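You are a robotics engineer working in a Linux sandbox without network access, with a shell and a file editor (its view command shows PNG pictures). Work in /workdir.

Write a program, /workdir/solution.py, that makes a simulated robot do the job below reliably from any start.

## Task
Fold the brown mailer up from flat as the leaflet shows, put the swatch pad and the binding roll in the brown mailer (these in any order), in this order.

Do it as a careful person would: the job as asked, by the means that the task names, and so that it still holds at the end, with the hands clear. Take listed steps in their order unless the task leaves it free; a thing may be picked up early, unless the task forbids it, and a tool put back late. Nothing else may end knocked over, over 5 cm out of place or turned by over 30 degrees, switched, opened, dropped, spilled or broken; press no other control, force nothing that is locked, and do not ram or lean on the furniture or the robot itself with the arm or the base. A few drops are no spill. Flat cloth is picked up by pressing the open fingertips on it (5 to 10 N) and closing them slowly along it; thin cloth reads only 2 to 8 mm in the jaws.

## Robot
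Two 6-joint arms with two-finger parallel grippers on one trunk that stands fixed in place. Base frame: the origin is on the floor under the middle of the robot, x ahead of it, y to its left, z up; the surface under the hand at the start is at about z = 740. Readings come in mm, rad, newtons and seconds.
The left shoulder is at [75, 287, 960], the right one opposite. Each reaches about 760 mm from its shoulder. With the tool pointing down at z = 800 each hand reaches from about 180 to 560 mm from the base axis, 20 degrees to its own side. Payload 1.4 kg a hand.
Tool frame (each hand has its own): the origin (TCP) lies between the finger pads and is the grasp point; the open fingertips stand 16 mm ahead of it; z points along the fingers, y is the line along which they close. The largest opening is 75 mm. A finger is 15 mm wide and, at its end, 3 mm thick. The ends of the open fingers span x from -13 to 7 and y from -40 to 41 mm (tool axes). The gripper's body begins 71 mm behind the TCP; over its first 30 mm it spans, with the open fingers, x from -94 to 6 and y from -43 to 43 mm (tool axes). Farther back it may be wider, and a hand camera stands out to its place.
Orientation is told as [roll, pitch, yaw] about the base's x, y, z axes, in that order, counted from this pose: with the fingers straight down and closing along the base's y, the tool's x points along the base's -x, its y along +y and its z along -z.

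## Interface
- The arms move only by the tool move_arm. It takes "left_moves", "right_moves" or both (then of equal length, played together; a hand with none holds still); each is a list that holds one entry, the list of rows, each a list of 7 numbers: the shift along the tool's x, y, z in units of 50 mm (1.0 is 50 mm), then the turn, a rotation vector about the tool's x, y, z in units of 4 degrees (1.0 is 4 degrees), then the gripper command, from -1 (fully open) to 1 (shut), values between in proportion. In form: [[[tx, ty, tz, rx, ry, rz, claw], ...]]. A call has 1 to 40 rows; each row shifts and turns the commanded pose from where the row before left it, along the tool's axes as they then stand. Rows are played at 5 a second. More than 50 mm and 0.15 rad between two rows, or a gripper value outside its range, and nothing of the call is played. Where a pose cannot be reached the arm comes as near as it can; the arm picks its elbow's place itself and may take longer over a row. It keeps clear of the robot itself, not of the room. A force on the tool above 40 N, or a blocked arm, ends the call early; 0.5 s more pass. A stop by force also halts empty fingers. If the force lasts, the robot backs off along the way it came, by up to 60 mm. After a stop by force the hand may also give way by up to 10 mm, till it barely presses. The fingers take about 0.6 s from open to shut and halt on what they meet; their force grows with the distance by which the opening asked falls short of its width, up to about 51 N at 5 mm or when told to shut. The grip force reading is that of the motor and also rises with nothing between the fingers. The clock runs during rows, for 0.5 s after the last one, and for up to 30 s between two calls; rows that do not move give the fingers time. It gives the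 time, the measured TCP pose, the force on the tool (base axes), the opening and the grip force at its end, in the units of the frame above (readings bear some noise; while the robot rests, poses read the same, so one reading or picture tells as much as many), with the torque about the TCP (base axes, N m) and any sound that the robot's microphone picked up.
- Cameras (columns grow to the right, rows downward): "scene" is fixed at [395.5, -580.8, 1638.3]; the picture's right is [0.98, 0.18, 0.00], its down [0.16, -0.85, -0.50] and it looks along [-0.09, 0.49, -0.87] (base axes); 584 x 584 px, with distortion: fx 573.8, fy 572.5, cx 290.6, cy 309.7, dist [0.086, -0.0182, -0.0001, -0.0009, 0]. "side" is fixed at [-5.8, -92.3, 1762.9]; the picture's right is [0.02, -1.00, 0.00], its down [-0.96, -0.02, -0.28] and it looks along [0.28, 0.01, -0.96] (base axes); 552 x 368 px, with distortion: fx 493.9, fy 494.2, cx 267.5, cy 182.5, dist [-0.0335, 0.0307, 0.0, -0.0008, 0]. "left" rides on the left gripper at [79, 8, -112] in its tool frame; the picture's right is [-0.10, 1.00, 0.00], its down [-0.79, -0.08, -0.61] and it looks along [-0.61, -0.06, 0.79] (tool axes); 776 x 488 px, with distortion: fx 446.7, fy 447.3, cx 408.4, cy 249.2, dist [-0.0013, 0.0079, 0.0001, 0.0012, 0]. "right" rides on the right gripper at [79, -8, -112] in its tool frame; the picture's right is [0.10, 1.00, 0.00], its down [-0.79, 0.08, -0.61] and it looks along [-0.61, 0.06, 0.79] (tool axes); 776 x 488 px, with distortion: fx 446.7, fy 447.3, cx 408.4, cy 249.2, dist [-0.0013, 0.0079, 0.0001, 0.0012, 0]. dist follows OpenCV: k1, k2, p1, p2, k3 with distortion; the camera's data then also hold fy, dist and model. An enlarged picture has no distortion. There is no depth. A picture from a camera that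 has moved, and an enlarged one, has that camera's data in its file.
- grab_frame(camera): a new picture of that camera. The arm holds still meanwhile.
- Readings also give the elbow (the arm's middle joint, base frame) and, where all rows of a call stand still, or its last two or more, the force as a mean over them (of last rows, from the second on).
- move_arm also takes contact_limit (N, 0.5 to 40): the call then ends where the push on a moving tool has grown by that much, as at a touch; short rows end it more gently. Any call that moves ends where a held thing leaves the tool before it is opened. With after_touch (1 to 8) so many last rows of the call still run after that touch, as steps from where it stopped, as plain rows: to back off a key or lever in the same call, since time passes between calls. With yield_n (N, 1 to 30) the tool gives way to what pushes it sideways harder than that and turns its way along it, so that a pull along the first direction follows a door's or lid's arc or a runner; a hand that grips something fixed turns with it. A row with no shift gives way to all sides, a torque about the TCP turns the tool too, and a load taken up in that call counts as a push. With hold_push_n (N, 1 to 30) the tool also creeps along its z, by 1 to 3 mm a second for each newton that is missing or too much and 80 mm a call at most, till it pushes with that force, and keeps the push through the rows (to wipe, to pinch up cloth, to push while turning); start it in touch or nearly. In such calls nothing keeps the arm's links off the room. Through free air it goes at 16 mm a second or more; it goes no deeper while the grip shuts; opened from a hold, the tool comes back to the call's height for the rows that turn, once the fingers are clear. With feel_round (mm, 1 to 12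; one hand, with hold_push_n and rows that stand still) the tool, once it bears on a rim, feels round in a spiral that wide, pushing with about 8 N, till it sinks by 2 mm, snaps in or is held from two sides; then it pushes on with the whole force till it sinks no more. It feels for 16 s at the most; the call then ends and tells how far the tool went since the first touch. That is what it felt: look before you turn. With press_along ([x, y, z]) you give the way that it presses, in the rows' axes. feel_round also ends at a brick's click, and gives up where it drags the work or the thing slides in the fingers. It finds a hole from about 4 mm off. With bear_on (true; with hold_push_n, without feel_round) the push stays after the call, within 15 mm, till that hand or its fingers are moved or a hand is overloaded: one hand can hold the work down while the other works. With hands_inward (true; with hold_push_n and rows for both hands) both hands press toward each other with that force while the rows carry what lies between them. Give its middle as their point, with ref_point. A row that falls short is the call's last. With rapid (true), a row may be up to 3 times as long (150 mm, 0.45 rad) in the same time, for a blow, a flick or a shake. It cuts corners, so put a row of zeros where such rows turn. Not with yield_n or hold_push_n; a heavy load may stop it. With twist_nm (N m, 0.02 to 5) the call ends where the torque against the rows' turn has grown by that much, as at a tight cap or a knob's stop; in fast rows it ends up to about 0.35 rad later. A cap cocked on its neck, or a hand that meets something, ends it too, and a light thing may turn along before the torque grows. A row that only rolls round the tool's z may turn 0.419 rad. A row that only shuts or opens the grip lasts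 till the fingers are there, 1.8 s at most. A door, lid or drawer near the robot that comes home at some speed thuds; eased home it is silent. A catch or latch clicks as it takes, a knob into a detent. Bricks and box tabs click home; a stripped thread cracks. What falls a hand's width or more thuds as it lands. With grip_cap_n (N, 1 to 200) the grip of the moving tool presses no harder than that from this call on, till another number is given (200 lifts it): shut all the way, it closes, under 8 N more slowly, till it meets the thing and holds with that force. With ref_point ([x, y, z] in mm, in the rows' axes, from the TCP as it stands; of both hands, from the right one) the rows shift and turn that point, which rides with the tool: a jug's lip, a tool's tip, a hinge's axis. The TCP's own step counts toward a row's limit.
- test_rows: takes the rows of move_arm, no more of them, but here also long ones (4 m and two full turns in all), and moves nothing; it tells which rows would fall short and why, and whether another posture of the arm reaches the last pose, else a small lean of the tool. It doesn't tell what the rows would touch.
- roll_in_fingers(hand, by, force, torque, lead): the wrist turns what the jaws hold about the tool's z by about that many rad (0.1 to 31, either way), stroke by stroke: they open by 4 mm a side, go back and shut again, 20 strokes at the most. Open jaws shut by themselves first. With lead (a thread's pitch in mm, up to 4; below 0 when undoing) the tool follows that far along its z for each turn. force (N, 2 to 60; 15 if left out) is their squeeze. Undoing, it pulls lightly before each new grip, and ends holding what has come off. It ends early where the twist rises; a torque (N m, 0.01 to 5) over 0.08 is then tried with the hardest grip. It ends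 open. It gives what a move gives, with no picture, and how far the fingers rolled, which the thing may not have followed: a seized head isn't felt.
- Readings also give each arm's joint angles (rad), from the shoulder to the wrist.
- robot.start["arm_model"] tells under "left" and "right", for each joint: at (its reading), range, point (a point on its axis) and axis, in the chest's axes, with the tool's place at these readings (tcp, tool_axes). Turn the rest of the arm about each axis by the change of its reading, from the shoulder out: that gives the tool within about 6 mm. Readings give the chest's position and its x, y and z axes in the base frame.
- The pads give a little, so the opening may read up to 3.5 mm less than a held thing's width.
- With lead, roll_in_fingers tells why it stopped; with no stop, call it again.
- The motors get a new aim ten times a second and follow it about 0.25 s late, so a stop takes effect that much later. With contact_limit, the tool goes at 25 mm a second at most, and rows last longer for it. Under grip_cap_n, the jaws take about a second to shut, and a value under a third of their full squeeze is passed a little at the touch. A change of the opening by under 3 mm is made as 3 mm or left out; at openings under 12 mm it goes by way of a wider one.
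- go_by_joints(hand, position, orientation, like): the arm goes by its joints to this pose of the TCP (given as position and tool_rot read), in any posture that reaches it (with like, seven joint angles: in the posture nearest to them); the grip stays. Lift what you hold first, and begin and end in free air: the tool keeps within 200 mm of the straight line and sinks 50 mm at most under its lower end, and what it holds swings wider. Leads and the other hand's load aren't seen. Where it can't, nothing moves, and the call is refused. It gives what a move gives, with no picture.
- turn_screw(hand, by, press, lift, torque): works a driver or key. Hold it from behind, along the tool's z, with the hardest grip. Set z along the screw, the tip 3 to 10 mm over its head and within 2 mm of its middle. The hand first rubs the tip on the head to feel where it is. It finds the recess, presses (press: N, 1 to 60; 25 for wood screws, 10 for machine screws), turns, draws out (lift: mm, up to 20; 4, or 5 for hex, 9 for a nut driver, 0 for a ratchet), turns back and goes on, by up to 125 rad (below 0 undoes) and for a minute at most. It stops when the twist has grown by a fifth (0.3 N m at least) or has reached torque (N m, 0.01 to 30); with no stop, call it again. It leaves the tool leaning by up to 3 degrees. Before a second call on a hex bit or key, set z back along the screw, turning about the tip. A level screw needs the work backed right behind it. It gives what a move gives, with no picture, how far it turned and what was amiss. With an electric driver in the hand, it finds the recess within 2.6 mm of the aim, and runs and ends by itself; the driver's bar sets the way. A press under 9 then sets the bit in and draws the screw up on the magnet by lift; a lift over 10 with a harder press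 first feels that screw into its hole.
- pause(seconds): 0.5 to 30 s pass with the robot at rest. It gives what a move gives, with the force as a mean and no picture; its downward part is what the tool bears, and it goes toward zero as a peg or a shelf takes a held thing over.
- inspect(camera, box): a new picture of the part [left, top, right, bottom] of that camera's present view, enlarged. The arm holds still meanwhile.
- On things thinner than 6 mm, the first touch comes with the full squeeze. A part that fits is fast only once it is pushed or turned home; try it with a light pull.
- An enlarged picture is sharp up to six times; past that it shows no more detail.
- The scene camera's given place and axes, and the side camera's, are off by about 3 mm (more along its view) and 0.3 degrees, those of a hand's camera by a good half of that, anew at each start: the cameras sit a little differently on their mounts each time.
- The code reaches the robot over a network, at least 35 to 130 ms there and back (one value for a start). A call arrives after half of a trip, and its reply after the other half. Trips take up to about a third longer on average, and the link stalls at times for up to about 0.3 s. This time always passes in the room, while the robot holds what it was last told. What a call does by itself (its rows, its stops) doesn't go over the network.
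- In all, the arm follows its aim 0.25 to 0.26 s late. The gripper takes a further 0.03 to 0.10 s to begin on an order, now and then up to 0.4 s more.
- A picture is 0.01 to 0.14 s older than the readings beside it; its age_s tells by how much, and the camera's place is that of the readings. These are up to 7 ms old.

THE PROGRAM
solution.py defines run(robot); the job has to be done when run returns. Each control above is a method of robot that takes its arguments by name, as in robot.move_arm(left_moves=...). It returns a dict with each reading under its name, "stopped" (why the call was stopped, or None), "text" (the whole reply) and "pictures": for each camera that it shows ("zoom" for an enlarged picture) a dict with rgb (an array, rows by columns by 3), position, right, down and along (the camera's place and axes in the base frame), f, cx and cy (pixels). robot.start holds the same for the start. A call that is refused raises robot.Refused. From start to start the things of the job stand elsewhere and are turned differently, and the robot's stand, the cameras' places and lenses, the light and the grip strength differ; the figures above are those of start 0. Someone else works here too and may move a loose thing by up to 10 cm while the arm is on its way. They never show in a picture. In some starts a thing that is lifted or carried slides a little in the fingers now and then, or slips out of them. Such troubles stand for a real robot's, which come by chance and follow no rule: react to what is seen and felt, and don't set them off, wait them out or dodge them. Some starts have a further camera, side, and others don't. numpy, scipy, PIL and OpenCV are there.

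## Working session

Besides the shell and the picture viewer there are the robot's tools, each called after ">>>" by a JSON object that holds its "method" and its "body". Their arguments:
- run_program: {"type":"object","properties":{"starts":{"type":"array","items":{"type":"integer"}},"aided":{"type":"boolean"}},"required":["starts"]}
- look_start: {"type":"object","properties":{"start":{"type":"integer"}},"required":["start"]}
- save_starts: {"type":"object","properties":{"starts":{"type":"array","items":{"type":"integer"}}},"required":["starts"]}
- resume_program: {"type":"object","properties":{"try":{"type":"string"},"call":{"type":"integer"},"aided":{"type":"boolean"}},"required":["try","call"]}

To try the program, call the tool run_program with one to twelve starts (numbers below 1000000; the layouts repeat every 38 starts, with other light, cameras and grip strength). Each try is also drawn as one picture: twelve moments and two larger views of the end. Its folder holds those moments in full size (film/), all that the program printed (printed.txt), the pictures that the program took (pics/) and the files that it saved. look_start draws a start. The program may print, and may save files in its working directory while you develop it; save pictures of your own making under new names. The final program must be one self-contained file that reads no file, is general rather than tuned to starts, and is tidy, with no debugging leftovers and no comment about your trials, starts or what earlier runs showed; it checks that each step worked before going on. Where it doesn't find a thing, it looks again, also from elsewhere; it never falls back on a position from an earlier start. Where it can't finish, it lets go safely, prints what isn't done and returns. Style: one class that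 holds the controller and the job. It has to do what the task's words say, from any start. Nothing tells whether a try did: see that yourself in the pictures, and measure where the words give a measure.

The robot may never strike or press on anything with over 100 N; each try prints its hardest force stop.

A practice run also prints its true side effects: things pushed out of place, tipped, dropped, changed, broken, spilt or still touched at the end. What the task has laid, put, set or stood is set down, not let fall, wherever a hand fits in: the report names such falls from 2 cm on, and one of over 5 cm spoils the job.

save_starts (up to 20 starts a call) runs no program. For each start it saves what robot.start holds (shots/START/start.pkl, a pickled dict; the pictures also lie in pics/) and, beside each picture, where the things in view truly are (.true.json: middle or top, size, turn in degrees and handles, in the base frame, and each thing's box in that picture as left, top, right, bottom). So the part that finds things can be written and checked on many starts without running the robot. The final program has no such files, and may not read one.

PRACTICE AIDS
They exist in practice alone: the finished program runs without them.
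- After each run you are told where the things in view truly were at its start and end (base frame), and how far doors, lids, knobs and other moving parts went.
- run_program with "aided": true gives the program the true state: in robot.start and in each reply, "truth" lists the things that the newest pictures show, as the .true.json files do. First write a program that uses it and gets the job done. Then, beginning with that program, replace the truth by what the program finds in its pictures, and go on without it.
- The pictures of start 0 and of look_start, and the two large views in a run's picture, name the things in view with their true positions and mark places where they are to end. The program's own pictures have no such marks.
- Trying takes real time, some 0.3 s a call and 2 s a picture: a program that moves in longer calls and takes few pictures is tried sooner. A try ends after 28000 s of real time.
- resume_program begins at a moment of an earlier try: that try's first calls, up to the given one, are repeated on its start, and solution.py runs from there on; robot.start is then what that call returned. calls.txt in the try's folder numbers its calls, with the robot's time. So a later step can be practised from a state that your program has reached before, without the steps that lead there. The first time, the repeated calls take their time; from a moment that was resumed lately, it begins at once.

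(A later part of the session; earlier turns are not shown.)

```bash
cd /workdir; cat src/d_job.py
```

```text
    # ---- Trying and checking

    def park(self, hand):
        self.travel(hand, self.within_reach(hand, OVERVIEW))

    def review(self, hand, *creases):
        """Looks at the whole mailer from the hand's parking place."""
        self.park(hand)
        self.look(hand, *creases, far=120)

    def withdraw(self, hand):
        """Lets go, and draws the hand back along its fingers and up."""
        self.take_stock(hand)
        if self.reading[f'{hand}_finger_force'] > 5 and self.width(hand) > 2:
            self.grip(hand, min(self.width(hand) + 14, JAWS), grip_cap_n=200)
        origin, axes, _ = self.frame(hand)
        for back, height in ((45, 70), (25, 120)):
            point = self.tip(hand) - back * self.aim[hand][1][:, 2] @ axes
            with suppress(Trouble):
                self.move(hand, Step(np.maximum(point, (-999, -999, height)), speed=15))

    def bend(self, hand, crease, least, action, *details):
        """Repeats an action till a crease is seen to stay at that angle at least."""
        for _ in range(4):
            try:
                action(hand, *details)
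            except Trouble as trouble:
                self.note(f'TROUBLE {trouble}')
                self.withdraw(hand)
                self.review(hand, crease)
            if self.angles[crease] >= least:
                return
            self.note(f'RETRY {crease}')
        raise Trouble(f'the crease of the {crease} panel does not stay folded')

    def hold(self, hand, spot, turn, opening=50, pull=(0, 0)):
        """Pins the mailer's floor to the table with the fingertips."""
        point = vec(*spot, CARD + 2)
        self.travel(hand, Step(point + (-30, 10, 85), tool(*turn), opening))
        self.move(hand, Step(point + 6 * UP), Step(point, speed=3),
                  Step(point, push=-6 * UP, rows=2))
        self.move(hand, Step(self.tip(hand), push=(*pull, -20 if opening else -14), rows=3))
        self.note('hold')

    def unhold(self, hand):
        origin, axes, _ = self.frame(hand)
        place, turn = self.aim[hand]
        point = (place + turn @ TIP - origin) @ axes
        self.move(hand, Step(point, rows=4), Step(point + 8 * UP, speed=5),
                  Step(point + (-30, 10, 85)))
        self.park(hand)

    # ---- Front and back wall

    def crease_wall(self, hand, wall):
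        """Breaks a wall's crease: one finger stands on the blank, the other lifts the rim."""
        s, v, lean, height, top = (1, 113, -7, 55.5, 35) if wall == 'back' else (-1, 65, 0, 58, 32)
        rest = np.radians(max(self.angles.get(wall, 0), 0))
        ahead = 70.8 - height * np.cos(rest)
        rim = height * np.sin(rest)
        first = max(np.degrees(np.arcsin((rim - 7) / 71)), 0) if rim > 3 else -2
        bite = min(rim, 7)

        def step(roll, opening=None, push=(0, 0, 0), above=0, **more):
            sin, cos = np.sin(np.radians(roll)), np.cos(np.radians(roll))
            gap = opening or ahead * cos - 1.5 + np.sqrt(height ** 2 - (bite + ahead * sin) ** 2)
            return Step((s * (64 - ahead - above * sin), v, CARD + 2 + above * cos),
                        tool(-90, -s * roll, lean), opening or gap - 18, push,
                        (0, -s * gap / 2, 16), **more)

        self.travel(hand, step(first, JAWS, above=80))
        self.look(hand)
        self.move(hand, step(first, JAWS, above=12), step(first, JAWS, speed=4),
                  step(first, JAWS, -26 * UP))
        self.note(f'down {first:.0f}')
        self.move(hand, step(first, push=-26 * UP), grip_cap_n=18 if rim < 3 else 11)
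        for roll in np.linspace(first, top, 5)[1:]:
            self.move(hand, step(roll, push=(-s * min(3 + roll / 8, 7), 0, -26), rows=3),
                      grip_cap_n=18 if roll < 18 and rim < 3 else 12)
            self.note(f'roll{roll:.0f}')
            if self.width(hand) < 54:
                break
        else:
            self.wait(4)
        self.move(hand, step(roll, JAWS, -6 * UP, rows=3), step(max(first, 15), JAWS, -3 * UP),
                  step(15, JAWS, above=80), grip_cap_n=200)
        self.angles[wall] = 14
        if wall == 'back':
            self.look(hand, wall)
        else:
            self.review(hand, wall)

    def overfold(self, hand, wall, v):
        """Presses a wall on till its ears bear on the blank, and waits till its crease has set."""
        s = 1 if wall == 'back' else -1
        _, axes, mirror = self.frame(hand)
        turn = axes.T @ self.aim[hand][1] @ mirror
        for angle, force in ((136, 6), (142, 8), (146, 10), (149, 12), (149, 12)):
            u, _, z = self.tip(hand)
            radius = np.clip(np.hypot(u - 64 * s, z), 34, 54)
            point = touch([wall], {wall: angle}, (s * (64 + radius), v), turn)
            outward, _, normal = fold({wall: angle})[wall][0].T
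            self.move(hand, Step(point, push=force * normal + s * outward * (44 - radius) / 4,
                                 speed=3, rows=3))
            self.note(f'over{angle}')
        self.wait(15)
        self.angles.update({wall: 88, **{f'{side} {wall} ear': -20 - 8 * s for side in HANDS}})

    def lift_lid(self, hand):
        """Takes the lid's wing between the open fingers and swings the back wall up with it."""
        def under(angle, push=2, out=0, above=0):
            # Wall angle, the tool's yaw, roll and twist.
            yaw, roll, twist = blend(angle, [(10, 38, 68, 10), (35, 32, 76, 25), (50, 28, 75, 38),
                                             (70, 20, 68, 52), (90, 14, 62, 65), (120, 15, 62, 72)])
            turn, shift = fold({'back': angle})['back']
            return Step(turn @ (198, 142 + out, 0) + shift + above * UP,
                        tool(yaw, roll) @ spin((0, 0, twist)), JAWS, push * turn[:, 2],
                        (5.5, JAWS / 2, -24), 12)

        self.review(hand)
        first = max(self.angles['back'] - 4, 9.5)
        self.travel(hand, under(first, 0, 60, 80))
        self.move(hand, under(first, 0, 50, 10), under(first, 0, 40), under(first, 0))
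        self.note('under')
        self.move(hand, *map(under, np.linspace(first + 8, 120, 12)))
        self.note('lift')
        self.wait(4)
        self.move(hand, *(under(angle, 0) for angle in range(110, 50, -10)), under(55, 0, 60))
        self.angles['back'] = 60
        self.look(hand, 'back', locate=False)

    def raise_back_wall(self, hand):
        def behind(angle, push=1.5, out=0):
            # Wall angle, the tool's yaw, roll and lean, the spot of the card under the tip.
            *turn, u, v = blend(angle, [(45, 35, 52, 0, 200, 108), (70, 25, 45, 0, 200, 108),
                                        (90, 10, 30, 5, 190, 102), (110, -20, 22, 8, 150, 80),
                                        (125, -55, 22, 10, 112, 62), (132, -70, 22, 10, 108, 60)])
            turn, normal = tool(*turn), fold({'back': angle})['back'][0][:, 2]
            point = touch(['back', 'lid', 'left wing'], {'back': angle}, (u, v), turn)
            return Step(point + (0, out, 0), turn, 0, push * normal, speed=12)

        first = self.angles['back'] - 8
        self.travel(hand, behind(first, 0, 65))
        self.move(hand, behind(first, 0), *map(behind, np.linspace(first + 5, 132, 16)))
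        self.overfold(hand, 'back', 60)
        self.move(hand, *(behind(angle, 0) for angle in range(140, 70, -5)), behind(75, 0, 70))
        self.travel(hand, Step((0, 210, 150), tool(-30, 10, 15)))
        self.look(hand, 'back')

    @staticmethod
    def behind_front_wall(angle, push=3):
        turn, normal = tool(-90, -20, 31), fold({'front': angle})['front'][0][:, 2]
        return Step(touch(['front'], {'front': angle}, (-108, 67), turn), turn, 0, push * normal,
                    speed=10)

    def raise_front_wall(self, hand):
        behind = self.behind_front_wall
        self.review(hand, 'front')
        first = self.angles['front']
        self.travel(hand, Step((-135, 80, 100), behind(0).turn, 0))
        self.move(hand, Step((-138, 67, 30)))
        low = self.land(hand, Step(vec(-136, 67, 0))) + 2.5
        self.note(f'land {low:.1f}')
        self.move(hand, Step((-136, 67, low), rows=3))
        for u, push in ((-124, 0), (-120, 1), (-116, 3), (-115, 5)):
            self.move(hand, behind(30, push)._replace(point=vec(u, 67, low), rows=3))
        self.note('under')
        self.follow(hand, *([behind(angle, 5) for angle in range(last - 15, last + 1, 5)]
                            for last in (45, 70, 90, 110, 130)))
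        self.overfold(hand, 'front', 67)
        self.move(hand, *(behind(angle, 0) for angle in range(140, 60, -10)), Step((-95, 90, 100)))
        self.review(hand, 'front')

    def square_front_wall(self, hand):
        """Pushes the front wall upright again, so that its ears sink below the sides' tops."""
        behind = self.behind_front_wall
        above = behind(62, 0)._replace(point=behind(62).point + (0, 25, 70), speed=30)
        self.travel(hand, above)
        self.move(hand, behind(62, 0))
        self.follow(hand, [behind(80, 0), behind(97)], [behind(97)], [behind(97)])
        self.wait(3)
        self.move(hand, behind(75, 0), above)
        self.angles['front'] = 85
        self.review(hand, 'front')

    # ---- Ears

    def fold_ear(self, hand, wall):
        name, ear, s = f'{hand} {wall} ear', f'left {wall} ear', 1 if wall == 'back' else -1
        # Ear angle, the tool's yaw, roll and lean, the tip's place along and up the ear.
        if wall == 'back':
            table = [(-44, 77, 40, -18, 52, 39), (0, 36, 50, -4, 48, 36), (50, 30, 57, 6, 43, 25),
                     (100, 24, 52, 22, 40, 24), (158, 37, 52, 30, 41, 23)]
        elif hand == 'left':
            table = [(-32, 79, 7, -39, 50, 24), (0, 66, 21, -34, 47, 22),
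                     (50, 33, 26, -33, 43, 22), (100, 53, 23, -34, 40, 23),
                     (158, 62, 3, -41, 41, 22)]
        else:
            table = [(-32, -93, -36, 46, 50, 23), (0, -93, -44, 44, 47, 22),
                     (50, -96, -33, 46, 43, 22), (100, -76, 15, 48, 40, 23),
                     (158, -84, 15, 49, 41, 22)]

        def on_ear(angle, push=3):
            *turn, along, up = blend(angle, table)
            turn, angles = tool(*turn), {wall: self.angles[wall], ear: angle}
            return Step(touch([ear], angles, (s * (64 + up), 100 + along), turn), turn, 0,
                        push * fold(angles)[ear][0][:, 2], speed=10)

        def drawn_back(step, far, up):
            return step._replace(point=step.point - far * step.turn[:, 2] + up * UP)

        first = table[0][0]
        if wall == 'back':
            self.travel(hand, drawn_back(on_ear(first, 0), 95, 25))
            self.look(hand, name)
            first = min(first, self.angles[name] - 16)
        else:
            self.travel(hand, drawn_back(on_ear(first, 0), 35, 60))
        self.move(hand, drawn_back(on_ear(first, 0), 30, 10), on_ear(first, 0))
        self.note('behind')
        self.follow(hand, *([on_ear(last - 12), on_ear(last)] for last in range(-12, 140, 24)),
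                    [on_ear(146)], [on_ear(153)], [on_ear(155)])
        self.wait(12)
        self.note('held')
        end = on_ear(72, 0)
        self.move(hand, *(on_ear(angle, 0) for angle in (145, 130, 115, 100, 85)), end,
                  drawn_back(end, 50, 10), drawn_back(end, 75, 35))
        self.angles[name] = 90
        if wall == 'back':
            self.look(hand, name, locate=False)
        self.review(hand, *[name] * (wall == 'front'))

    # ---- Side walls

    def side_step(self, hand, v, z, roll, opening, finger=0, push=(0, 0), shift=0, **more):
        """A step across a side wall, with the least lean toward the robot that the reach allows."""
        for lean in range(14, 52, 3):
            u = -15 + (lean - 14) / 2
            if self.room(hand, [Step((u, *spot), tool(0, 0, lean))
                                for spot in ((92, 66), (92, 10), (66, 66))]) > 15:
                break
        return Step(vec(u + shift, v, z + 5.5 * np.sin(np.radians(lean))), tool(0, roll, lean),
                    opening, vec(0, *push), (0, finger * opening / 2, 16), **more)

    def raise_side(self, hand):
        """Bends a side's rim up off the table, gets a finger under it and swings the side up."""
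        step = partial(self.side_step, hand)
        self.travel(hand, step(225, 90, 12, JAWS, 1))
        self.look(hand)
        table = self.land(hand, step(233, 0, 12, JAWS, 1))
        self.move(hand, step(233, table, 12, JAWS, 1, (0, -3)),
                  step(225, table, 12, JAWS, 1, (-8, -3), speed=2))
        self.note(f'rim {table:.1f}')
        self.move(hand, *(step(164 + 60 * np.cos(angle), table + 60 * np.sin(angle), 12, JAWS, 1,
                               (-7, 0)) for angle in np.radians((6, 14, 22, 30, 36, 41, 45))))
        self.note('lift')
        self.wait(3)
        self.move(hand, step(220, 38, 20, JAWS, 1, speed=8), step(240, 30, 38, JAWS, 1, speed=8))
        self.angles.update({f'{hand} outer': 0, f'{hand} top': 0, f'{hand} inner': 12})
        self.look(hand, f'{hand} inner', locate=False)
        if self.angles[f'{hand} inner'] < 6:
            raise Trouble('the rim of the side has not come up')
        self.move(hand, step(236, 12, 38, JAWS, 1), step(232, table + 3.5, 38, JAWS, 1, speed=3),
                  step(217, table + 3.5, 38, JAWS, 1, (-2, 0), speed=4))
        self.note('under')
        for v, z in ((210, 16), (190, 42), (166, 62), (133, 79), (102, 88)):
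            self.move(hand, step(v, z, 38, JAWS, 1, speed=8))
        self.note('up')
        self.wait(5)
        self.move(hand, step(150, 78, 38, JAWS, 1, speed=12), step(215, 60, 38, JAWS, 1, speed=14),
                  step(235, 95, 38, JAWS, 1))
        self.angles.update({f'{hand} outer': 46, f'{hand} top': 6, f'{hand} inner': 10})
        self.look(hand, f'{hand} outer', locate=False)

    def trace(self, hand, finger, *path):
        """Leads a fingertip across a side: each entry is its v and z, roll, opening and push."""
        for v, z, roll, opening, *push in path:
            self.move(hand, self.side_step(hand, v, z, roll, opening, finger, push, speed=7, rows=3))
            self.note(f'{v},{z}')

    def crease_top(self, hand):
        """Breaks a side's top crease over the ears, and folds it on with the side leaning out."""
        step = partial(self.side_step, hand)
        self.travel(hand, step(235, 95, 45, 13, 1))
        self.move(hand, step(205, 55, 45, 13, -1))
        self.trace(hand, -1, (160, 64, 42, 13, -1, 0), (128, 82, 36, 13, -2, 0),
                   (101, 89, 30, 13, -3, 0), (86, 85, 20, 13, -3, -2), (76, 77, 10, 13, -2, -3),
                   (93, 75, 10, 13, 0, -3), (107, 68, 10, 13, 1, -3), (119, 58, 10, 13, 1, -3),
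                   (129, 47, 10, 13, 0, -3))
        self.wait(5)
        self.note('held')
        self.trace(hand, -1, (145, 62, 15, 13, 0, 0), (175, 70, 25, 13, 0, 0))
        self.angles.update({f'{hand} outer': 35, f'{hand} top': 60, f'{hand} inner': 8})

    def roll_side(self, hand):
        """Pushes a side upright between the open fingertips and rolls its inner wall over."""
        step = partial(self.side_step, hand)
        self.move(hand, step(185, 115, 45, self.opening[hand], -1), step(175, 66, 50, 66, -1, rows=4))
        self.trace(hand, -1, (150, 66, 50, 66, 0, 0), (122, 74, 50, 64, -1, 0),
                   (104, 77, 50, 57, -2, 0), (86, 76, 46, 50, -3, 0), (68, 70, 34, 45, -4, -1),
                   (67, 59, 22, 43, -3, -4), (69, 43, 12, 37, -2, -4), (73, 30, 0, 33, -1, -2),
                   (85, 23, 0, 22, 0, 0))

    def pinch_side(self, hand):
        """Squeezes a side shut and draws its inner wall down, so that the tabs enter the slots."""
        for z in (18, 13, 11):
            self.move(hand, Step(self.tip(hand), push=-8 * UP, rows=2))
            self.grip(hand, 0, grip_cap_n=200)
            self.wait(1)
            self.note('pinch')
            if self.width(hand) < 11:
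                break
            self.move(hand, Step(self.tip(hand), rows=2))
            self.grip(hand, self.width(hand) + 11)
            self.move(hand, self.side_step(hand, 99, z, 0, self.opening[hand], speed=5, rows=2))
        if not 6 < self.width(hand) < 11:
            raise Trouble('the side is not between the fingers')
        clicks = self.clicks
        for cap in (26, 22, 19, 17, 15, 13):
            if self.clicks >= clicks + 2 or self.tip(hand)[2] < 13:
                break
            self.move(hand, Step(self.tip(hand), push=-28 * UP, rows=3), grip_cap_n=cap)
            self.note(f'slide{cap}')
        self.move(hand, Step(self.tip(hand), rows=3))
        self.grip(hand, 26, grip_cap_n=200)
        self.move(hand, self.side_step(hand, 100, 78, 0, 26))

    def press_side(self, hand, shift):
        step = partial(self.side_step, hand, shift=shift)
        self.move(hand, step(100, 78, 0, 0, rows=4))
        self.land(hand, step(99, 62, 0, 0))
        for force in (14, 22):
            self.move(hand, Step(self.tip(hand), push=-force * UP, rows=3))
            self.note(f'press{force}')
        self.move(hand, step(99.5, 66, 0, 0, rows=3), step(100, 82, 0, 0))

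    def close_side(self, hand):
        """Rolls a side shut and presses it down till both its tabs have clicked home."""
        home = self.clicks + 2
        self.crease_top(hand)
        for _ in range(4):
            try:
                self.roll_side(hand)
                self.pinch_side(hand)
                self.press_side(hand, 0)
                if self.clicks == home - 1:
                    self.press_side(hand, 25)
                self.move(hand, self.side_step(hand, 130, 130, 10, 0))
            except Trouble as trouble:
                self.note(f'TROUBLE {trouble}')
                self.withdraw(hand)
            angles = (90, 90, 90) if self.clicks >= home else (50, 37, 70)
            self.angles.update(zip((f'{hand} outer', f'{hand} top', f'{hand} inner'), angles))
            self.review(hand)
            if self.clicks >= home:
                self.angles.update(front=88, back=88)
                return
            self.note('RETRY side')
        raise Trouble(f'the tabs of the {hand} side do not click home')

    # ---- The job

    def stages(self):
        def levers():
            self.park('right')
            self.bend('left', 'front', 12, self.crease_wall, 'front')
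            self.bend('left', 'back', 9, self.crease_wall, 'back')
            self.park('left')

        def lid():
            self.hold('right', (-26, 55), (-100, -50, 8), 0)
            self.bend('left', 'back', 45, self.lift_lid)

        def back():
            self.bend('left', 'back', 82, self.raise_back_wall)
            self.unhold('right')

        def front():
            self.hold('left', (16, 40), (-10, 0, 34), pull=(-3, 0))
            self.bend('right', 'front', 76, self.raise_front_wall)

        def ears(hand):
            for wall in ('back', 'front'):
                self.bend(hand, f'{hand} {wall} ear', 72, self.fold_ear, wall)

        def ears_l():
            self.unhold('left')
            self.hold('right', (15, 40), (-32, 0, 42))
            self.review('left')
            ears('left')
            self.bend('left', 'front', 80, self.square_front_wall)

        def side_r():
            self.unhold('right')
            self.hold('left', (8, 36), (-20, 0, 36))
            self.bend('right', 'right outer', 25, self.raise_side)

        return [self.survey, levers, lid, back, front, lambda: ears('right'), ears_l,
                lambda: self.bend('left', 'left outer', 25, self.raise_side), lambda: self.close_side('left'),
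                side_r, lambda: self.close_side('right'), lambda: self.unhold('left')]

    def note(self, text):
        pass
```

```bash
cd /workdir; ls -t | head -70 | tr '\n' ' '; echo; cat geo.py; echo ------; cat dry.py; echo -----; cat smoke.py
```

```text
t63.py t62.py sweep.pkl t61.py t60.py src_099 src runs solution.py b.sh dry.py src_093 t52.py t51.py t50.py off.py f.sh smoke.py src_088 r.sh o1.txt o2.txt t44.py t42.py t43.py t41.py t40.py t39.py t38.py t37.py t36.py t35.py t34.py t33.py t32.py t31.py t30.py t27.py t26.py t25.py t24.py t23.py t22.py t21.py t20.py t19.py t18.py t17.py t16.py t15.py t14.py t13.py t12.py cho.py geo.py t11.py e.py t10.py layouts.pkl t9.py v dev.py sh.py cal.py t8.py t7.py top.py lib.py caldata.py t6.py 
import numpy as np, cv2, pickle
from scipy.spatial import cKDTree
from scipy.spatial.transform import Rotation as Rot
np.set_printoptions(precision=1,suppress=True,linewidth=200)
A=lambda *a: np.array(a,float)
Z=A(0,0,1);R0=np.diag([-1.,1.,-1.]);MIR=np.diag([1.,-1,1]);rad=np.radians
def rv(v): return cv2.Rodrigues(np.asarray(v,float))[0]
def Rx(d): return rv([rad(d),0,0])
def Ry(d): return rv([0,rad(d),0])
def Rz(d): return rv([0,0,rad(d)])
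def tool(yaw,roll=0,lean=0): return Rz(yaw)@Rx(-roll)@Ry(-lean)@R0
LO=A(-2.58,-1.53,.035,-1.535,.035,-2.059);HI=A(3.0,2.05,3.05,1.535,3.1,2.059)
def ik(side,p,R):
    """p (n,3), R (n,3,3) -> q (n,6), margin (n,), arm points (n,4,3)"""
    W=p-R@A(43.8,0,166.4)-A(60,300*side,960);az=np.arctan2(W[:,1],W[:,0]);e=np.stack([np.cos(az),np.sin(az),0*az],1);t=np.stack([-e[:,1],e[:,0],0*az],1)
    a=R[:,:,2];q5=np.arcsin(np.clip((a*t).sum(1),-1,1));phi=np.arctan2(-a[:,2],(a*e).sum(1))
    f=e*np.cos(phi)[:,None]-Z*np.sin(phi)[:,None];up=np.cross(f,t)
    q6=np.arctan2(-(R[:,:,1]*up).sum(1),-(R[:,:,0]*up).sum(1))
    J4=W-74*f;r=(J4*e).sum(1)-20;z=J4[:,2];D=np.hypot(r,z);L1,L2=264,252.2
    g=np.arccos(np.clip((D*D-L1*L1-L2*L2)/(2*L1*L2),-1,1));q3=g+0.2408
    q2=np.arctan2(r,z)-np.arctan2(L2*np.sin(g),L1+L2*np.cos(g));q4=phi-q2-q3+np.pi/2
    q=np.stack([-az,q2,q3,q4,q5+np.pi/2,q6],1)
    m=np.minimum(np.minimum(q-LO,HI-q).min(1)*200,L1+L2-D)
    o=A(60,300*side,960);el=e*(20+L1*np.sin(q2))[:,None]+Z*(L1*np.cos(q2))[:,None]
    return q,m,np.stack([W+25*up,J4,(2*J4+el)/3,(J4+2*el)/3,el],1)+o
ARM_R=A(45,42,38,38,48)
def spheres(w):
    S=[]
    for s,r in ((2,1.6),(9,2.2),(18,3),(30,4.5),(44,7),(60,10)):
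        for x in np.linspace(6-r,-6-s+1.4*r,3+int(s>15)+int(s>40)):
            S+=[(x,k*(w/2+r),16-s,r) for k in(1,-1)]
    S+=[(x,k*(w/2+11),16-77,12) for x in(-80,-55,-30,-4) for k in(1,-1)]
    S+=[(x,y,16-90,13) for x in(-81,-56,-30,-4) for y in(-35,-12,12,35)]
    S+=[(-80,0,16-113,19)]+[(-44,0,16-s,30) for s in(115,145,180)]+[(86,0,16-140,24)]+[(x,0,16-142,12) for x in(0,25,50)]
    return np.array(S)
def panels():
    P={'base':(None,None,None,[(-64,-103.3),(64,-103.3),(64,103.3),(-64,103.3)]),
       'F':('base',(-64,0),(0,1),[(-122,-101.4),(-64,-101.4),(-64,101.4),(-122,101.4)]),
       'B':('base',(64,0),(0,-1),[(64,-101.4),(122,-101.4),(122,101.4),(64,101.4)]),
       'lid':('B',(122,0),(0,-1),[(122,-93),(247,-93),(247,93),(122,93)]),
       'tk':('lid',(247,0),(0,-1),[(247,-88),(278,-88),(295.5,-77),(299,-65),(299,65),(295.5,77),(278,88),(247,88)])}
    for s,n in((1,'L'),(-1,'R')):
        def add(k,par,v,poly): P[n+k]=(par,(0,s*v),(s,0),[(a,s*b) for a,b in poly])
        ear=[(67,100),(120,100),(117.7,135),(104,161),(70,161),(67,157)]
        add('fe','F',100,[(-a,b) for a,b in ear]);add('be','B',100,ear)
        add('w','lid',92,[(126,92),(129,104),(138,117),(155,129.5),(178,142),(223,142),(240,92)])
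        add('O','base',103.3,[(-65.4,103.3),(65.4,103.3),(65.4,161.3),(-65.4,161.3)])
        add('T',n+'O',161.3,[(-65.4,161.3),(65.4,161.3),(62,168),(-62,168)])
        add('I',n+'T',168,[(-62,168),(62,168),(58.7,225),(-58.7,225)])
    return P
PAN=panels()
def fold(ang):
    T={}
    for n,(par,h,ax,_) in PAN.items():
        if par is None: T[n]=np.eye(3),np.zeros(3);continue
        R=rv(A(*ax,0)*rad(ang.get(n,0)));c=A(*h,1.4);Rp,tp=T[par];T[n]=Rp@R,tp+Rp@(c-R@c)
    return T
def inside(poly,P):
    a=np.array(poly,float);b=np.roll(a,-1,0);c=(b-a)[:,0]*(P[...,None,1]-a[:,1])-(b-a)[:,1]*(P[...,None,0]-a[:,0])
    return (c>=0).all(-1)|(c<=0).all(-1)
def cloud(poly,st=5):
    a=np.array(poly,float);g=np.stack(np.meshgrid(*[np.arange(l,h,st) for l,h in zip(a.min(0),a.max(0))]),-1).reshape(-1,2)
    e=[np.linspace(p,q,int(np.linalg.norm(p-q)/3)+2) for p,q in zip(a,np.roll(a,-1,0))]
    P=np.vstack([g[inside(poly,g)]]+e);return np.c_[P,np.full(len(P),1.4)]
CL={n:cloud(p[3]) for n,p in PAN.items()}
_trees={}
def tree(ang,skip=()):
    key=(tuple(sorted((k,round(v)) for k,v in ang.items())),tuple(skip))
    if key not in _trees:
        T=fold(ang);ns=[n for n in PAN if n not in skip];_trees[key]=cKDTree(np.vstack([CL[n]@T[n][0].T+T[n][1] for n in ns])),sum(([n]*len(CL[n]) for n in ns),[])
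    return _trees[key]
def finger_pts(w=0):
    s=np.arange(0,66,1.);t=np.interp(s,[0,10,25,45,65],[2.5,4,7,14,22])+w/2
    return np.vstack([np.c_[x+0*s,k*t,16-s] for x in(5.5,-6-s) for k in(1,-1)])
FP=finger_pts()
def touch(names,ang,uv,R):
    """tip position at which the shut fingers bear on the outer face of the panels, the tip over flat point uv"""
    Rp,tp=fold(ang)[names[0]];P=(FP-A(0,0,16))@(Rp.T@R).T+A(*uv,0);ins=np.any([inside(PAN[n][3],P) for n in names],0)
    return Rp@A(*uv,-P[ins,2].max())+tp
def WP(p,R,ang,g=0,ref=(0,0,16),skip=()): return dict(p=A(*p)-R@A(*ref),R=R,g=g,ang=dict(ang),skip=tuple(skip))
def mirror(w):
    sw=lambda k:{'L':'R','R':'L'}.get(k[0],k[0])+k[1:]
    return dict(p=MIR@w['p'],R=MIR@w['R']@MIR,g=w['g'],ang={sw(k):v for k,v in w['ang'].items()},skip=tuple(sw(k) for k in w['skip']))
def body(side,W,pose):
    M=Rz(pose[2]);o=A(pose[0],pose[1],740);p=np.array([w['p'] for w in W]);R=np.array([w['R'] for w in W])
    q,m,arm=ik(side,p@M.T+o,M@R);S=np.array([spheres_c(w['g']) for w in W])
    C=np.concatenate([p[:,None]+np.einsum('nij,nkj->nki',R,S[...,:3]),(arm-o)@M],1);r=np.r_[S[0,:,3],ARM_R]
    Cw=C@M.T+o;d=np.stack([Cw[...,0]-130,abs(Cw[...,2]-860)-30],-1);slab=(np.where((d>0).any(-1),np.linalg.norm(np.maximum(d,0),axis=-1),d.max(-1))-r).min(1)
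    return dict(q=q,m=m,C=C,r=r,slab=slab)
_sp={}
def spheres_c(g):
    g=round(g)
    if g not in _sp:_sp[g]=spheres(g)
    return _sp[g]
def card_clear(W,b,near=28,who=False):
    """clearance to the card and table; the fingers may touch the panels in skip, and the table near the tip"""
    out=[];nm=[];nf=len(spheres_c(0))-32;tipz=16-spheres_c(0)[:,2]
    for w,C in zip(W,b['C']):
        t,names=tree(w['ang']);d,i=t.query(C);d=d-b['r']-1.4
        if w['skip']:
            t2,n2=tree(w['ang'],w['skip']);d2,i2=t2.query(C[:nf]);d[:nf]=d2-b['r'][:nf]-1.4
        d[:nf]+=5
        tb=C[:,2]-b['r'];tb[:nf]+=np.maximum(0,22-tipz[:nf]*.35)
        k=d.argmin();out.append(min(d[k],tb.min()));nm.append((n2[i2[k]] if w['skip'] and k<nf else names[i[k]],int(k)) if d[k]<tb.min() else ('table',int(tb.argmin())))
    return (np.array(out),nm) if who else np.array(out)
def pair(a,b):
    d=np.linalg.norm(a['C'][:,:,None]-b['C'][:,None],axis=-1)-a['r'][:,None]-b['r'][None]
    return d.min((1,2))
if __name__=='__main__':
    exec(open('lib.py').read().split('import builtins')[0]);exec(open('caldata.py').read())
    for h,s in(('left',1),('right',-1)):
        K=Kin(CAL[30]['models'][h])
        for q in (A(.3,.8,1.5,.5,1.2,.7),A(-.5,1.1,1.,-.3,2,-1.2)):
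            p,R=K.fk(q);print(q,np.round(ik(s,p[None],R[None])[0]-q,3).tolist())
------
import sys,pickle,inspect
src=''.join(open('src/'+f).read() for f in('a_head.py','a2_eye.py','b_arm.py','c_see.py','d_job.py'));exec(src)
import geo
np.set_printoptions(precision=0,suppress=True,linewidth=200)
SHORT={'front':'F','back':'B','lid':'lid','tuck':'tk'}
for s in HANDS:
    for n,k in(('outer','O'),('top','T'),('inner','I'),('front ear','fe'),('back ear','be'),('wing','w')): SHORT[f'{s} {n}']=s[0].upper()+k
class Fake:
    def __init__(s,start):
        s.start=start;s.P={h:(vec(*start[h+'_position']),Rotation.from_euler('xyz',start[h+'_tool_rot']).as_matrix()@FINGERS_DOWN) for h in HANDS};s.g={h:75 for h in HANDS};s.t=0
    def rep(s):
        r={'stopped':None,'clock':s.t,'text':''}
        for h in HANDS: r.update({h+'_position':s.P[h][0],h+'_tool_rot':Rotation.from_matrix(s.P[h][1]@FINGERS_DOWN).as_euler('xyz'),h+'_grip_width':max(s.g[h],9),h+'_finger_force':10,h+'_wrist_force':(0,0,0)})
        return r
    def move_arm(s,**k):
        for h in HANDS:
            for r in k.get(h+'_moves',[[]])[0]:
                assert np.linalg.norm(r[:3])<=1 and np.linalg.norm(r[3:6])*4<=8.59
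                p,R=s.P[h];s.P[h]=p+R@r[:3]*50,R@spin(vec(*r[3:6])*4);s.g[h]=(1-r[6])*37.5
        s.t+=.7+.2*max(len(v[0]) for n,v in k.items() if 'moves' in n);return s.rep()
    def pause(s,seconds): s.t+=seconds;return s.rep()
class Dry(MailerJob):
    def __init__(s,k,pose):
        super().__init__(Fake(pickle.load(open(f'shots/{k}/start.pkl','rb'))));s.pose=vec(*pose);s.rec=[];s.free=False
    def true_pose(s,h): return s.aim[h] if h in s.aim else super().true_pose(h)
    def look(s,hand,*a,**k):
        s.rec[-1]['look']=hand
    def press_side(s,*a): super().press_side(*a);s.clicks+=2
    def hold(s,*a,**k): s.free=False;super().hold(*a,**k)
    def bend(s,hand,c,least,action,*d):
        action(hand,*d)
    def swing(s,h,st):
        s.free=True;r=super().swing(h,st);s.free=False;return r
    def row(s,h,*a):
        r=super().row(h,*a);fn=[f.function for f in inspect.stack(0) if f.function not in('row','swing','straight','move','travel','<listcomp>','<dictcomp>','<lambda>','<module>')][:2] or ['-']
        s.rec.append(dict(h=h,P={x:s.aim[x] for x in HANDS},g=dict(s.opening),an=dict(s.angles),free=s.free,fn=fn[0]+'<'+fn[-1],pose=s.pose.copy()));return r
def spheres(j,h,P,g):
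    q,m=j.inverse(h,*P);_,_,pts,ax=j.forward(h,q);S=geo.spheres_c(g);J4,el=pts[3],pts[2]
    return np.vstack([P[0]+S[:,:3]@P[1].T,pts[4]+25*ax[4],J4,(2*J4+el)/3,(J4+2*el)/3,el]),np.r_[S[:,3],geo.ARM_R],m
def check(j,tray=None,verbose=True,lim=dict(ik=12,slab=15,hands=15,card=12,board=20,tray=10,wall=20)):
    worst={}
    for r in j.rec:
        h=r['h'];C,rr,m=spheres(j,h,r['P'][h],r['g'][h]);o='left' if h=='right' else 'right';C2,r2,_=spheres(j,o,r['P'][o],r['g'][o])
        box=lambda lo,hi:(np.linalg.norm(np.maximum(np.maximum(vec(*lo)-C,C-vec(*hi)),0),axis=1)-rr).min()
        v=dict(ik=m,slab=box((-200,-360,830),(130,360,890)),hands=(np.linalg.norm(C[:,None]-C2,axis=2)-rr[:,None]-r2).min())
        if r['free']:
            L=(C-(r['pose'][0],r['pose'][1],740))@spin((0,0,r['pose'][2]));t,_=geo.tree({SHORT[k]:a for k,a in r['an'].items()});v['card']=min((t.query(L)[0]-rr).min(),(L[:,2]-rr).min())
        if tray is not None:
            d=np.stack([((tray[0]+195+.5*(C[:,2]-740))-C[:,0])*.894,C[:,1]-tray[1]-340,C[:,2]-1010],1);v['board']=(np.where((d>0).any(1),np.linalg.norm(np.maximum(d,0),axis=1),d.max(1))-rr).min()
            v['tray']=box((tray[0]-140,tray[1]-135,740),(tray[0]+140,tray[1]+135,795));v['wall']=(tray[0]+411-C[:,0]-rr).min()
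        for k,x in v.items():
            if x<lim[k]: key=(r['fn'],h[0],k);worst[key]=min(worst.get(key,(99,'')),(x,str(((r['P'][h][0]+16*r['P'][h][1][:,2]-(r['pose'][0],r['pose'][1],740))@spin((0,0,r['pose'][2]))).round().astype(int).tolist()).replace(' ','')+'FM'[not r['free']]))
    return worst
if __name__=='__main__':
    for pose in eval(sys.argv[1]):
        j=Dry(30,pose)
        try:
            for h in HANDS: j.travel(h,j.within_reach(h,Step((20,170,190),tool(-75,0,10))))
            j.rec=[]
            for st in j.stages()[1:]: st()
        except Trouble as e: print(e,j.rec[-1]['fn'])
        print(pose,round(j.robot.t),'; '.join(f'{a} {b} {c} {v[0]:.0f} {v[1]}' for (a,b,c),v in check(j).items()))
-----
"""smoke.py run stage: runs solution.py against a kinematic fake from that checkpoint; prints the call to resume from"""
import sys,pickle,glob,os,runpy,numpy as np,cv2
from scipy.spatial.transform import Rotation
R=sys.argv[1].split('_');d=os.path.abspath(glob.glob(f'runs/{int(R[0]):03d}_'+('start'+R[1] if R[1:] else '*'))[0]);S=pickle.load(open(d+'/states.pkl','rb'))[int(sys.argv[2])]
pics=pickle.load(open('shots/25/start.pkl','rb'))['pictures'];FD=np.diag([-1.,1,-1])
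class Fake:
    class Refused(Exception): pass
    def __init__(s):
        s.P={h:(p,(S['order'][h]['v'] if isinstance(S['order'][h],dict) else S['order'][h])[1]) for h,p in zip(('left','right'),S['_pos'])};s.g=dict(S['opening']);s.t=S['_clock'];s.start=s.rep()
        if s.t==0: s.start=pickle.load(open('/workdir/shots/25/start.pkl','rb'))
    def rep(s):
        r={'stopped':None,'clock':s.t,'text':'','pictures':{}}
        for h in s.P: r.update({h+'_position':s.P[h][0],h+'_tool_rot':Rotation.from_matrix(s.P[h][1]@FD).as_euler('xyz'),h+'_grip_width':max(s.g[h],9),h+'_finger_force':10,h+'_wrist_force':(0,0,0),h+'_moment':(0,0,0)})
        return r
    def move_arm(s,**k):
        for h in s.P:
            for r in k.get(h+'_moves',[[]])[0]:
                r=np.array(r);assert np.linalg.norm(r[:3])<=1 and np.linalg.norm(r[3:6])*4<=8.59
                p,R=s.P[h];s.P[h]=p+R@r[:3]*50,R@cv2.Rodrigues(np.radians(r[3:6]*4))[0];s.g[h]=(1-r[6])*37.5
        s.t+=.7+.2*max(len(v[0]) for n,v in k.items() if 'moves' in n);return s.rep()
    def pause(s,seconds): s.t+=seconds;return s.rep()
    def grab_frame(s,camera):
        p=dict(pics[camera if camera in pics else 'scene'])
        if camera in s.P: m=S['mount'][camera];x,R=s.P[camera];A=m[1]@R.T;p.update(position=x+R@m[0],right=A[0],down=A[1],along=A[2])
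        return {'pictures':{camera:p},'text':'','stopped':None,'clock':s.t}
os.makedirs('/tmp/smoke',exist_ok=True);os.chdir('/tmp/smoke');open('notes.txt','w').close()
f=Fake();runpy.run_path('/workdir/solution.py')['run'](f);t=open('notes.txt').read()
print(t[t.index('EXC'):][:400] if 'EXC' in t else f'ok {f.t-S["_clock"]:.0f} s, {len(t)} chars')
print('resume',os.path.basename(d),[l.split()[:2] for l in open(d+'/calls.txt') if abs(float(l.split()[1])-S['_clock'])<.7])
```

```bash
cd /workdir; for f in t61.py t62.py t63.py off.py; do echo "--- $f"; cat $f; done; grep -l "front ear" t*.py cho.py 2>/dev/null
```

```text
--- t61.py
import sys;sys.argv=['x']
exec(open('dry.py').read().split("if __name__")[0])
from PIL import Image
def record(pose):
    j=Dry(30,pose)
    for h in HANDS: j.travel(h,j.within_reach(h,Step((20,170,190),tool(-75,0,10))))
    j.rec=[]
    for st in j.stages()[1:]: st()
    out=[]
    for r in j.rec:
        h=r['h'];C,rr,m=spheres(j,h,r['P'][h],r['g'][h]);L=(C-(pose[0],pose[1],740))@spin((0,0,pose[2]))
        out.append((h,r['fn'],L,rr))
    return out
if __name__=='__main__':
    recs={p:record(p) for p in [(400,160,10),(385,240,5),(410,70,15)]}
    pickle.dump(recs,open('sweep.pkl','wb'))
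    U,V=np.meshgrid(np.arange(400,-300,-4.),np.arange(480,-480,-4.),indexing='ij');H=np.full(U.shape,400.)
    for p,rec in recs.items():
        for h,fn,L,rr in rec:
            for c,r in zip(L,rr):
                if c[2]-r>300: continue
                i0,i1=int((400-c[0]-r)/4),int((400-c[0]+r)/4)+2;j0,j1=int((480-c[1]-r)/4),int((480-c[1]+r)/4)+2;i0=max(i0,0);j0=max(j0,0)
                d=r*r-(U[i0:i1,j0:j1]-c[0])**2-(V[i0:i1,j0:j1]-c[1])**2
                H[i0:i1,j0:j1]=np.minimum(H[i0:i1,j0:j1],np.where(d>-8,c[2]-np.sqrt(np.maximum(d,0)),400))
    im=np.full(U.shape+(3,),255,np.uint8)
    for z,c in ((270,(220,220,255)),(180,(150,200,255)),(120,(120,230,120)),(80,(255,230,0)),(42,(255,80,80))): im[H<z]=c
    im=cv2.resize(im,None,fx=4,fy=4,interpolation=0)
    for p in PANELS.values(): cv2.polylines(im,[np.int32(np.c_[480-p.corners[:,1],400-p.corners[:,0]])],True,(0,0,0))
    for a in range(-400,401,100):
        cv2.line(im,(480-a,0),(480-a,700),(150,150,150));cv2.line(im,(0,400-a),(960,400-a),(150,150,150));cv2.putText(im,str(a),(482-a,12),0,.4,(0,0,0));cv2.putText(im,str(a),(2,398-a),0,.4,(0,0,0))
    Image.fromarray(im).save('v/a.png')
--- t62.py
import pickle,numpy as np
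recs=pickle.load(open('sweep.pkl','rb'))
import geo
ng=len(geo.spheres_c(50));print(ng,geo.spheres_c(75).round().astype(int).tolist()[-16:])
for p,rec in recs.items():
    print(p);W={}
    for h,fn,L,rr in rec:
        for zl in (42,75):
            dz=np.maximum(L[:,2]-zl,0);ok=dz<rr
            if h=='right' and ok.any():
                v=np.where(ok,L[:,1]-np.sqrt(np.maximum(rr**2-dz**2,0)),999);i=v.argmin()
                if v[i]<-232: W.setdefault(fn,{});W[fn][zl]=min(W[fn].get(zl,(999,)),(round(v[i]),round(L[i,0]),round(L[i,2]-rr[i]),f'#{i}'))
    for k,v in W.items(): print('  ',k,v)
--- t63.py
exec(open('off.py').read())
ims=[];tags=[]
for r in ('94_3','94_22','88_5'):
    log,S=load(r);j=job(S[1])
    X,Y=np.meshgrid(np.arange(850,100,-2.),np.arange(550,-450,-2.),indexing='ij');P=np.stack([X,Y,0*X+740],-1)
    n=np.zeros(X.shape);seen=np.zeros(X.shape)
    for e in log[:22]:
        v=j.sight(e['cam'],shot_of(e));px=project(v,P);n+=sample(v.table,px)>.5;seen+=sample(v.table*0+1,px)>.5
    im=np.zeros(X.shape+(3,),np.uint8);im[seen>0]=(120,0,0);im[n>0]=(0,90,0);im[n>1]=(0,160,60);im[n>3]=(90,200,255)
    for p in PANELS.values():
        q=p.corners@spin((0,0,j.pose[2]))[:2,:2].T+j.pose[:2];cv2.polylines(im,[np.int32(np.c_[550-q[:,1],850-q[:,0]]/2)],True,(255,255,0))
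    ims.append(im)
    if r=='94_3': extra=[e['pic']['rgb'] for e in log[:22] if e['cam']=='right']
show(ims,3,500)
a=np.array(Image.open('v/a.png'));show(extra[:11]+[extra[0]*0],4,375);b=np.array(Image.open('v/a.png'));Image.fromarray(np.vstack([a,b])).save('v/a.png')
--- off.py
import sys,pickle,glob,time
src=''.join(open('src/'+f).read() for f in('a_head.py','a2_eye.py','b_arm.py','c_see.py','d_job.py'));exec(src)
from mont import mont
from PIL import Image
np.set_printoptions(precision=1,suppress=True,linewidth=200)
h=open('src/harness.py').read();exec(h[h.index('def plain'):h.index('class Spy')])
def rundir(r=None):
    R=str(r).split('_')
    return glob.glob(f'runs/{int(R[0]):03d}_'+('start'+R[1] if R[1:] else '*'))[0] if r else sorted(glob.glob('runs/*'))[-1]
def load(r=None):
    d=rundir(r);return pickle.load(open(d+'/log.pkl','rb')),pickle.load(open(d+'/states.pkl','rb'))
def job(state):
    j=MailerJob.__new__(MailerJob);j.__dict__.update(unplain(plain(state)));return j
def shot_of(e): return e['posture'],view_of(e['pic'])._replace(position=e['mount'][0],axes=e['mount'][1])
def view_at(e): return view_of(e['pic'])._replace(position=e['view'][0],axes=e['view'][1])
def draw(img,view,pose,angles,col=(0,255,0),all_=False):
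    img=np.ascontiguousarray(img)
    if all_:
        T,S=placed(pose,angles);P=np.einsum('nij,nj->ni',T[EDGE_PANEL],EDGE_POINT+UP*1.4)+S[EDGE_PANEL]
    else:
        ch,fl=outline(view,pose,angles);P=carried(pose,angles,ch,fl)
    for p in project(view,P):
        if abs(p).max()<3000: cv2.circle(img,(int(p[0]*8),int(p[1]*8)),10,col,-1,cv2.LINE_AA,3)
    return img
def show(ims,n=3,w=520,tags=None):
    ims=[cv2.resize(m,(w,int(w*m.shape[0]/m.shape[1])),interpolation=cv2.INTER_AREA) for m in ims]
    Image.fromarray(mont(ims,n,None,tags or [str(i) for i in range(len(ims))])).save('v/a.png')
t1.py
t4.py
t51.py
t52.py
```

```bash
cd /workdir; grep -ln "fe'" t*.py cho.py; for f in t42.py t44.py; do echo "--- $f"; cat $f; done; wc -c t3*.py cho.py
```

```text
t17.py
t18.py
t39.py
t42.py
t44.py
--- t42.py
exec(open('dry.py').read().split("if __name__")[0])
from scipy.spatial.distance import cdist
np.set_printoptions(precision=0,suppress=True,linewidth=200)
POSES=[(378,-22,8),(378,130,12),(385,280,10),(420,0,15),(420,260,15)]
KS=eval(sys.argv[2]);wall=sys.argv[1];s=1 if wall=='back' else -1;ear=f'left {wall} ear';E='Lbe' if s>0 else 'Lfe';H=15
back=np.arange(0,66.,2);half=np.interp(back,(0,10,25,45,65),(2.5,4,7,14,22))
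FIN=np.vstack([np.c_[x,y,-back] for x in(5.5+0*back,-6-back) for y in(half,-half)])
AN=[-40,-20,0,15,30,50,75,100,120,140,158];FR={a:fold({wall:90,ear:a})[ear] for a in AN}
def contact(a,r,R):
    T,S=FR[a];f=FIN@R.T@T+(s*(64+H),100+r,0);o=inside(PANELS[ear].corners,f);z=np.where(o,f[:,2],-99);k=z.argmax()
    w=np.exp((z-z[k])/1.5);c=(f*w[:,None]).sum(0)/w.sum()
    return T@(s*(64+H),100+r,-z[k])+S,abs(c[0])-64,c[1]-100
hold={1:geo.mirror(geo.WP(vec(15,40,5),tool(-32,0,42),{},50)),-1:geo.WP(vec(16,40,5),tool(-10,0,34),{},50)}
HB={(k,q):geo.body(-k,[hold[k]],q) for k in(1,-1) for q in POSES}
K=[-40,0,50,100,158]
def ev(X,verbose=False):
    W=[];lev=[]
    for a in AN:
        *t,r=[np.interp(a,K,c) for c in X.T];R=tool(*t);p,zc,rc=contact(a,r,R);lev.append(zc/max(rc,3))
        W.append(geo.WP(p,R,{'B':90,'F':90,'Lbe':90 if s<0 else a,'Lfe':a if s<0 else -18},0,skip=(E,)))
    ik=[];hh=[];sl=[]
    for k in KS:
        Wk=W if k>0 else [geo.mirror(w) for w in W]
        for q in POSES:
            b=geo.body(k,Wk,q);ik.append(b['m']);sl.append(b['slab'])
            if q in (POSES[0],POSES[2]):
                h=HB[k,q];hh.append((cdist(b['C'][:,30:].reshape(-1,3),h['C'][0,30:]).reshape(len(W),-1,len(h['r'])-30)-b['r'][30:,None]-h['r'][30:]).min((1,2)))
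            if q==POSES[1]: cc=geo.card_clear(Wk,b)
    ik,hh,sl=np.min(ik,0),np.min(hh,0),np.min(sl,0);lev=np.array(lev)
    if verbose: print('lev',lev*100,'\nik',ik,'\nhands',hh,'\nslab',sl,'\ncard',cc)
    pen=lambda x,l:(np.maximum(0,l-x)**1.3).sum()
    return (lev**2*(.5,.5,1,2,2,2,1,1,1,1,1)).sum()*6+.1*(pen(ik,20)+pen(hh,18)+pen(sl,20)+2*pen(cc,8))+(np.diff(X[:,:3],axis=0)**2).sum()/2500
X=np.array(eval(sys.argv[3]),float)
rng=np.random.default_rng(0);c=ev(X,True);import time;t0=time.time()
while time.time()-t0<150:
    sg=rng.choice([2,5,10]);D=rng.normal(size=X.shape)*sg*(rng.random((5,1))<.4)*(1,1,1,.3);Y=X+D;Y[:,3]=np.clip(Y[:,3],36,(50,50,48,45,45));d=ev(Y)
    if d<c: X,c=Y,d
print(wall,c,np.c_[K,X].round().astype(int).tolist());ev(X.round(),True)
--- t44.py
exec(open('dry.py').read().split("if __name__")[0])
from scipy.spatial.distance import cdist
import time
np.set_printoptions(precision=0,suppress=True,linewidth=200)
POSES=[(378,-22,8),(378,130,12),(385,280,10),(420,0,15),(420,260,15)]
KS=eval(sys.argv[2]);wall=sys.argv[1];s=1 if wall=='back' else -1;ear=f'left {wall} ear';E='Lbe' if s>0 else 'Lfe'
back=np.arange(0,66.,2);half=np.interp(back,(0,10,25,45,65),(2.5,4,7,14,22))
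FIN=np.vstack([np.c_[x,y,-back] for x in(5.5+0*back,-6-back) for y in(half,-half)])
AN=[-44 if s>0 else -32,-20,0,15,30,50,75,100,120,140,158];FR={a:fold({wall:90,ear:a})[ear] for a in AN}
def contact(a,r,H,R):
    T,S=FR[a];f=FIN@R.T@T+(s*(64+H),100+r,0);o=inside(PANELS[ear].corners,f);z=np.where(o,f[:,2],-99);k=z.argmax()
    w=np.exp((z-z[k])/2.5);c=(f*w[:,None]).sum(0)/w.sum()
    return T@(s*(64+H),100+r,-z[k])+S,abs(c[0])-64,c[1]-100,z[k]
hold={1:geo.mirror(geo.WP(vec(15,40,5),tool(-32,0,42),{},50)),-1:geo.WP(vec(16,40,5),tool(-10,0,34),{},50)}
HB={(k,q):geo.body(-k,[hold[k]],q) for k in(1,-1) for q in POSES}
K=[AN[0],0,50,100,158]
def ev(X,verbose=False):
    W=[];lev=[];off=[]
    for a in AN:
        *t,r,H=[np.interp(a,K,c) for c in X.T];R=tool(*t);p,zc,rc,o=contact(a,r,H,R);lev.append(zc/max(rc,3));off.append(o)
        W.append(geo.WP(p,R,{'B':90,'F':90,'Lbe':90 if s<0 else a,'Lfe':a if s<0 else -18},0,skip=(E,)))
    ik=[];hh=[];sl=[]
    for k in KS:
        Wk=W if k>0 else [geo.mirror(w) for w in W]
        for q in POSES:
            b=geo.body(k,Wk,q);ik.append(b['m']);sl.append(b['slab'])
            if q in (POSES[0],POSES[2]):
                h=HB[k,q];hh.append((cdist(b['C'][:,30:].reshape(-1,3),h['C'][0,30:]).reshape(len(W),-1,len(h['r'])-30)-b['r'][30:,None]-h['r'][30:]).min((1,2)))
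            if q==POSES[1]: cc=geo.card_clear(Wk,b);nf=len(b['r'])-32;tb=(b['C'][:,nf:,2]-b['r'][nf:]).min(1)
    ik,hh,sl=np.min(ik,0),np.min(hh,0),np.min(sl,0);lev=np.array(lev);off=np.array(off)
    if verbose: print('lev',lev*100,'\noff',off,'\nik',ik,'\nhands',hh,'\nslab',sl,'\ncard',cc,'\ntable',tb)
    pen=lambda x,l:(np.maximum(0,l-x)**1.3).sum()
    return (lev**2*((.1,.2,.5,1,1,1,.5,.5,1,1,1) if s>0 else (.5,.5,1,2,2,2,1,.5,1,1,1))).sum()*6+.1*(pen(ik,20)+pen(hh,18)+pen(sl,20)+2*pen(cc,10)+2*pen(tb,24)+2*pen(-off,-9))+(np.diff(X[:,:3],axis=0)**2).sum()/2000
X=np.array(eval(sys.argv[3]),float)
rng=np.random.default_rng(0);c=ev(X,True);t0=time.time()
while time.time()-t0<float(sys.argv[4]):
    sg=rng.choice([2,5,10]);D=rng.normal(size=X.shape)*sg*(rng.random((5,1))<.4)*(1,1,1,.3,.3);Y=X+D;Y[:,3]=np.clip(Y[:,3],36,(52,48,44,42,42));Y[:,4]=np.clip(Y[:,4],22,40);d=ev(Y)
    if d<c: X,c=Y,d
print(wall,c,np.c_[K,X].round().astype(int).tolist());ev(X.round(),True)
 1145 t3.py
  936 t30.py
  514 t31.py
  599 t32.py
  821 t33.py
 1449 t34.py
 1448 t35.py
  539 t36.py
 1448 t37.py
  320 t38.py
 2603 t39.py
 2764 cho.py
14586 total
```

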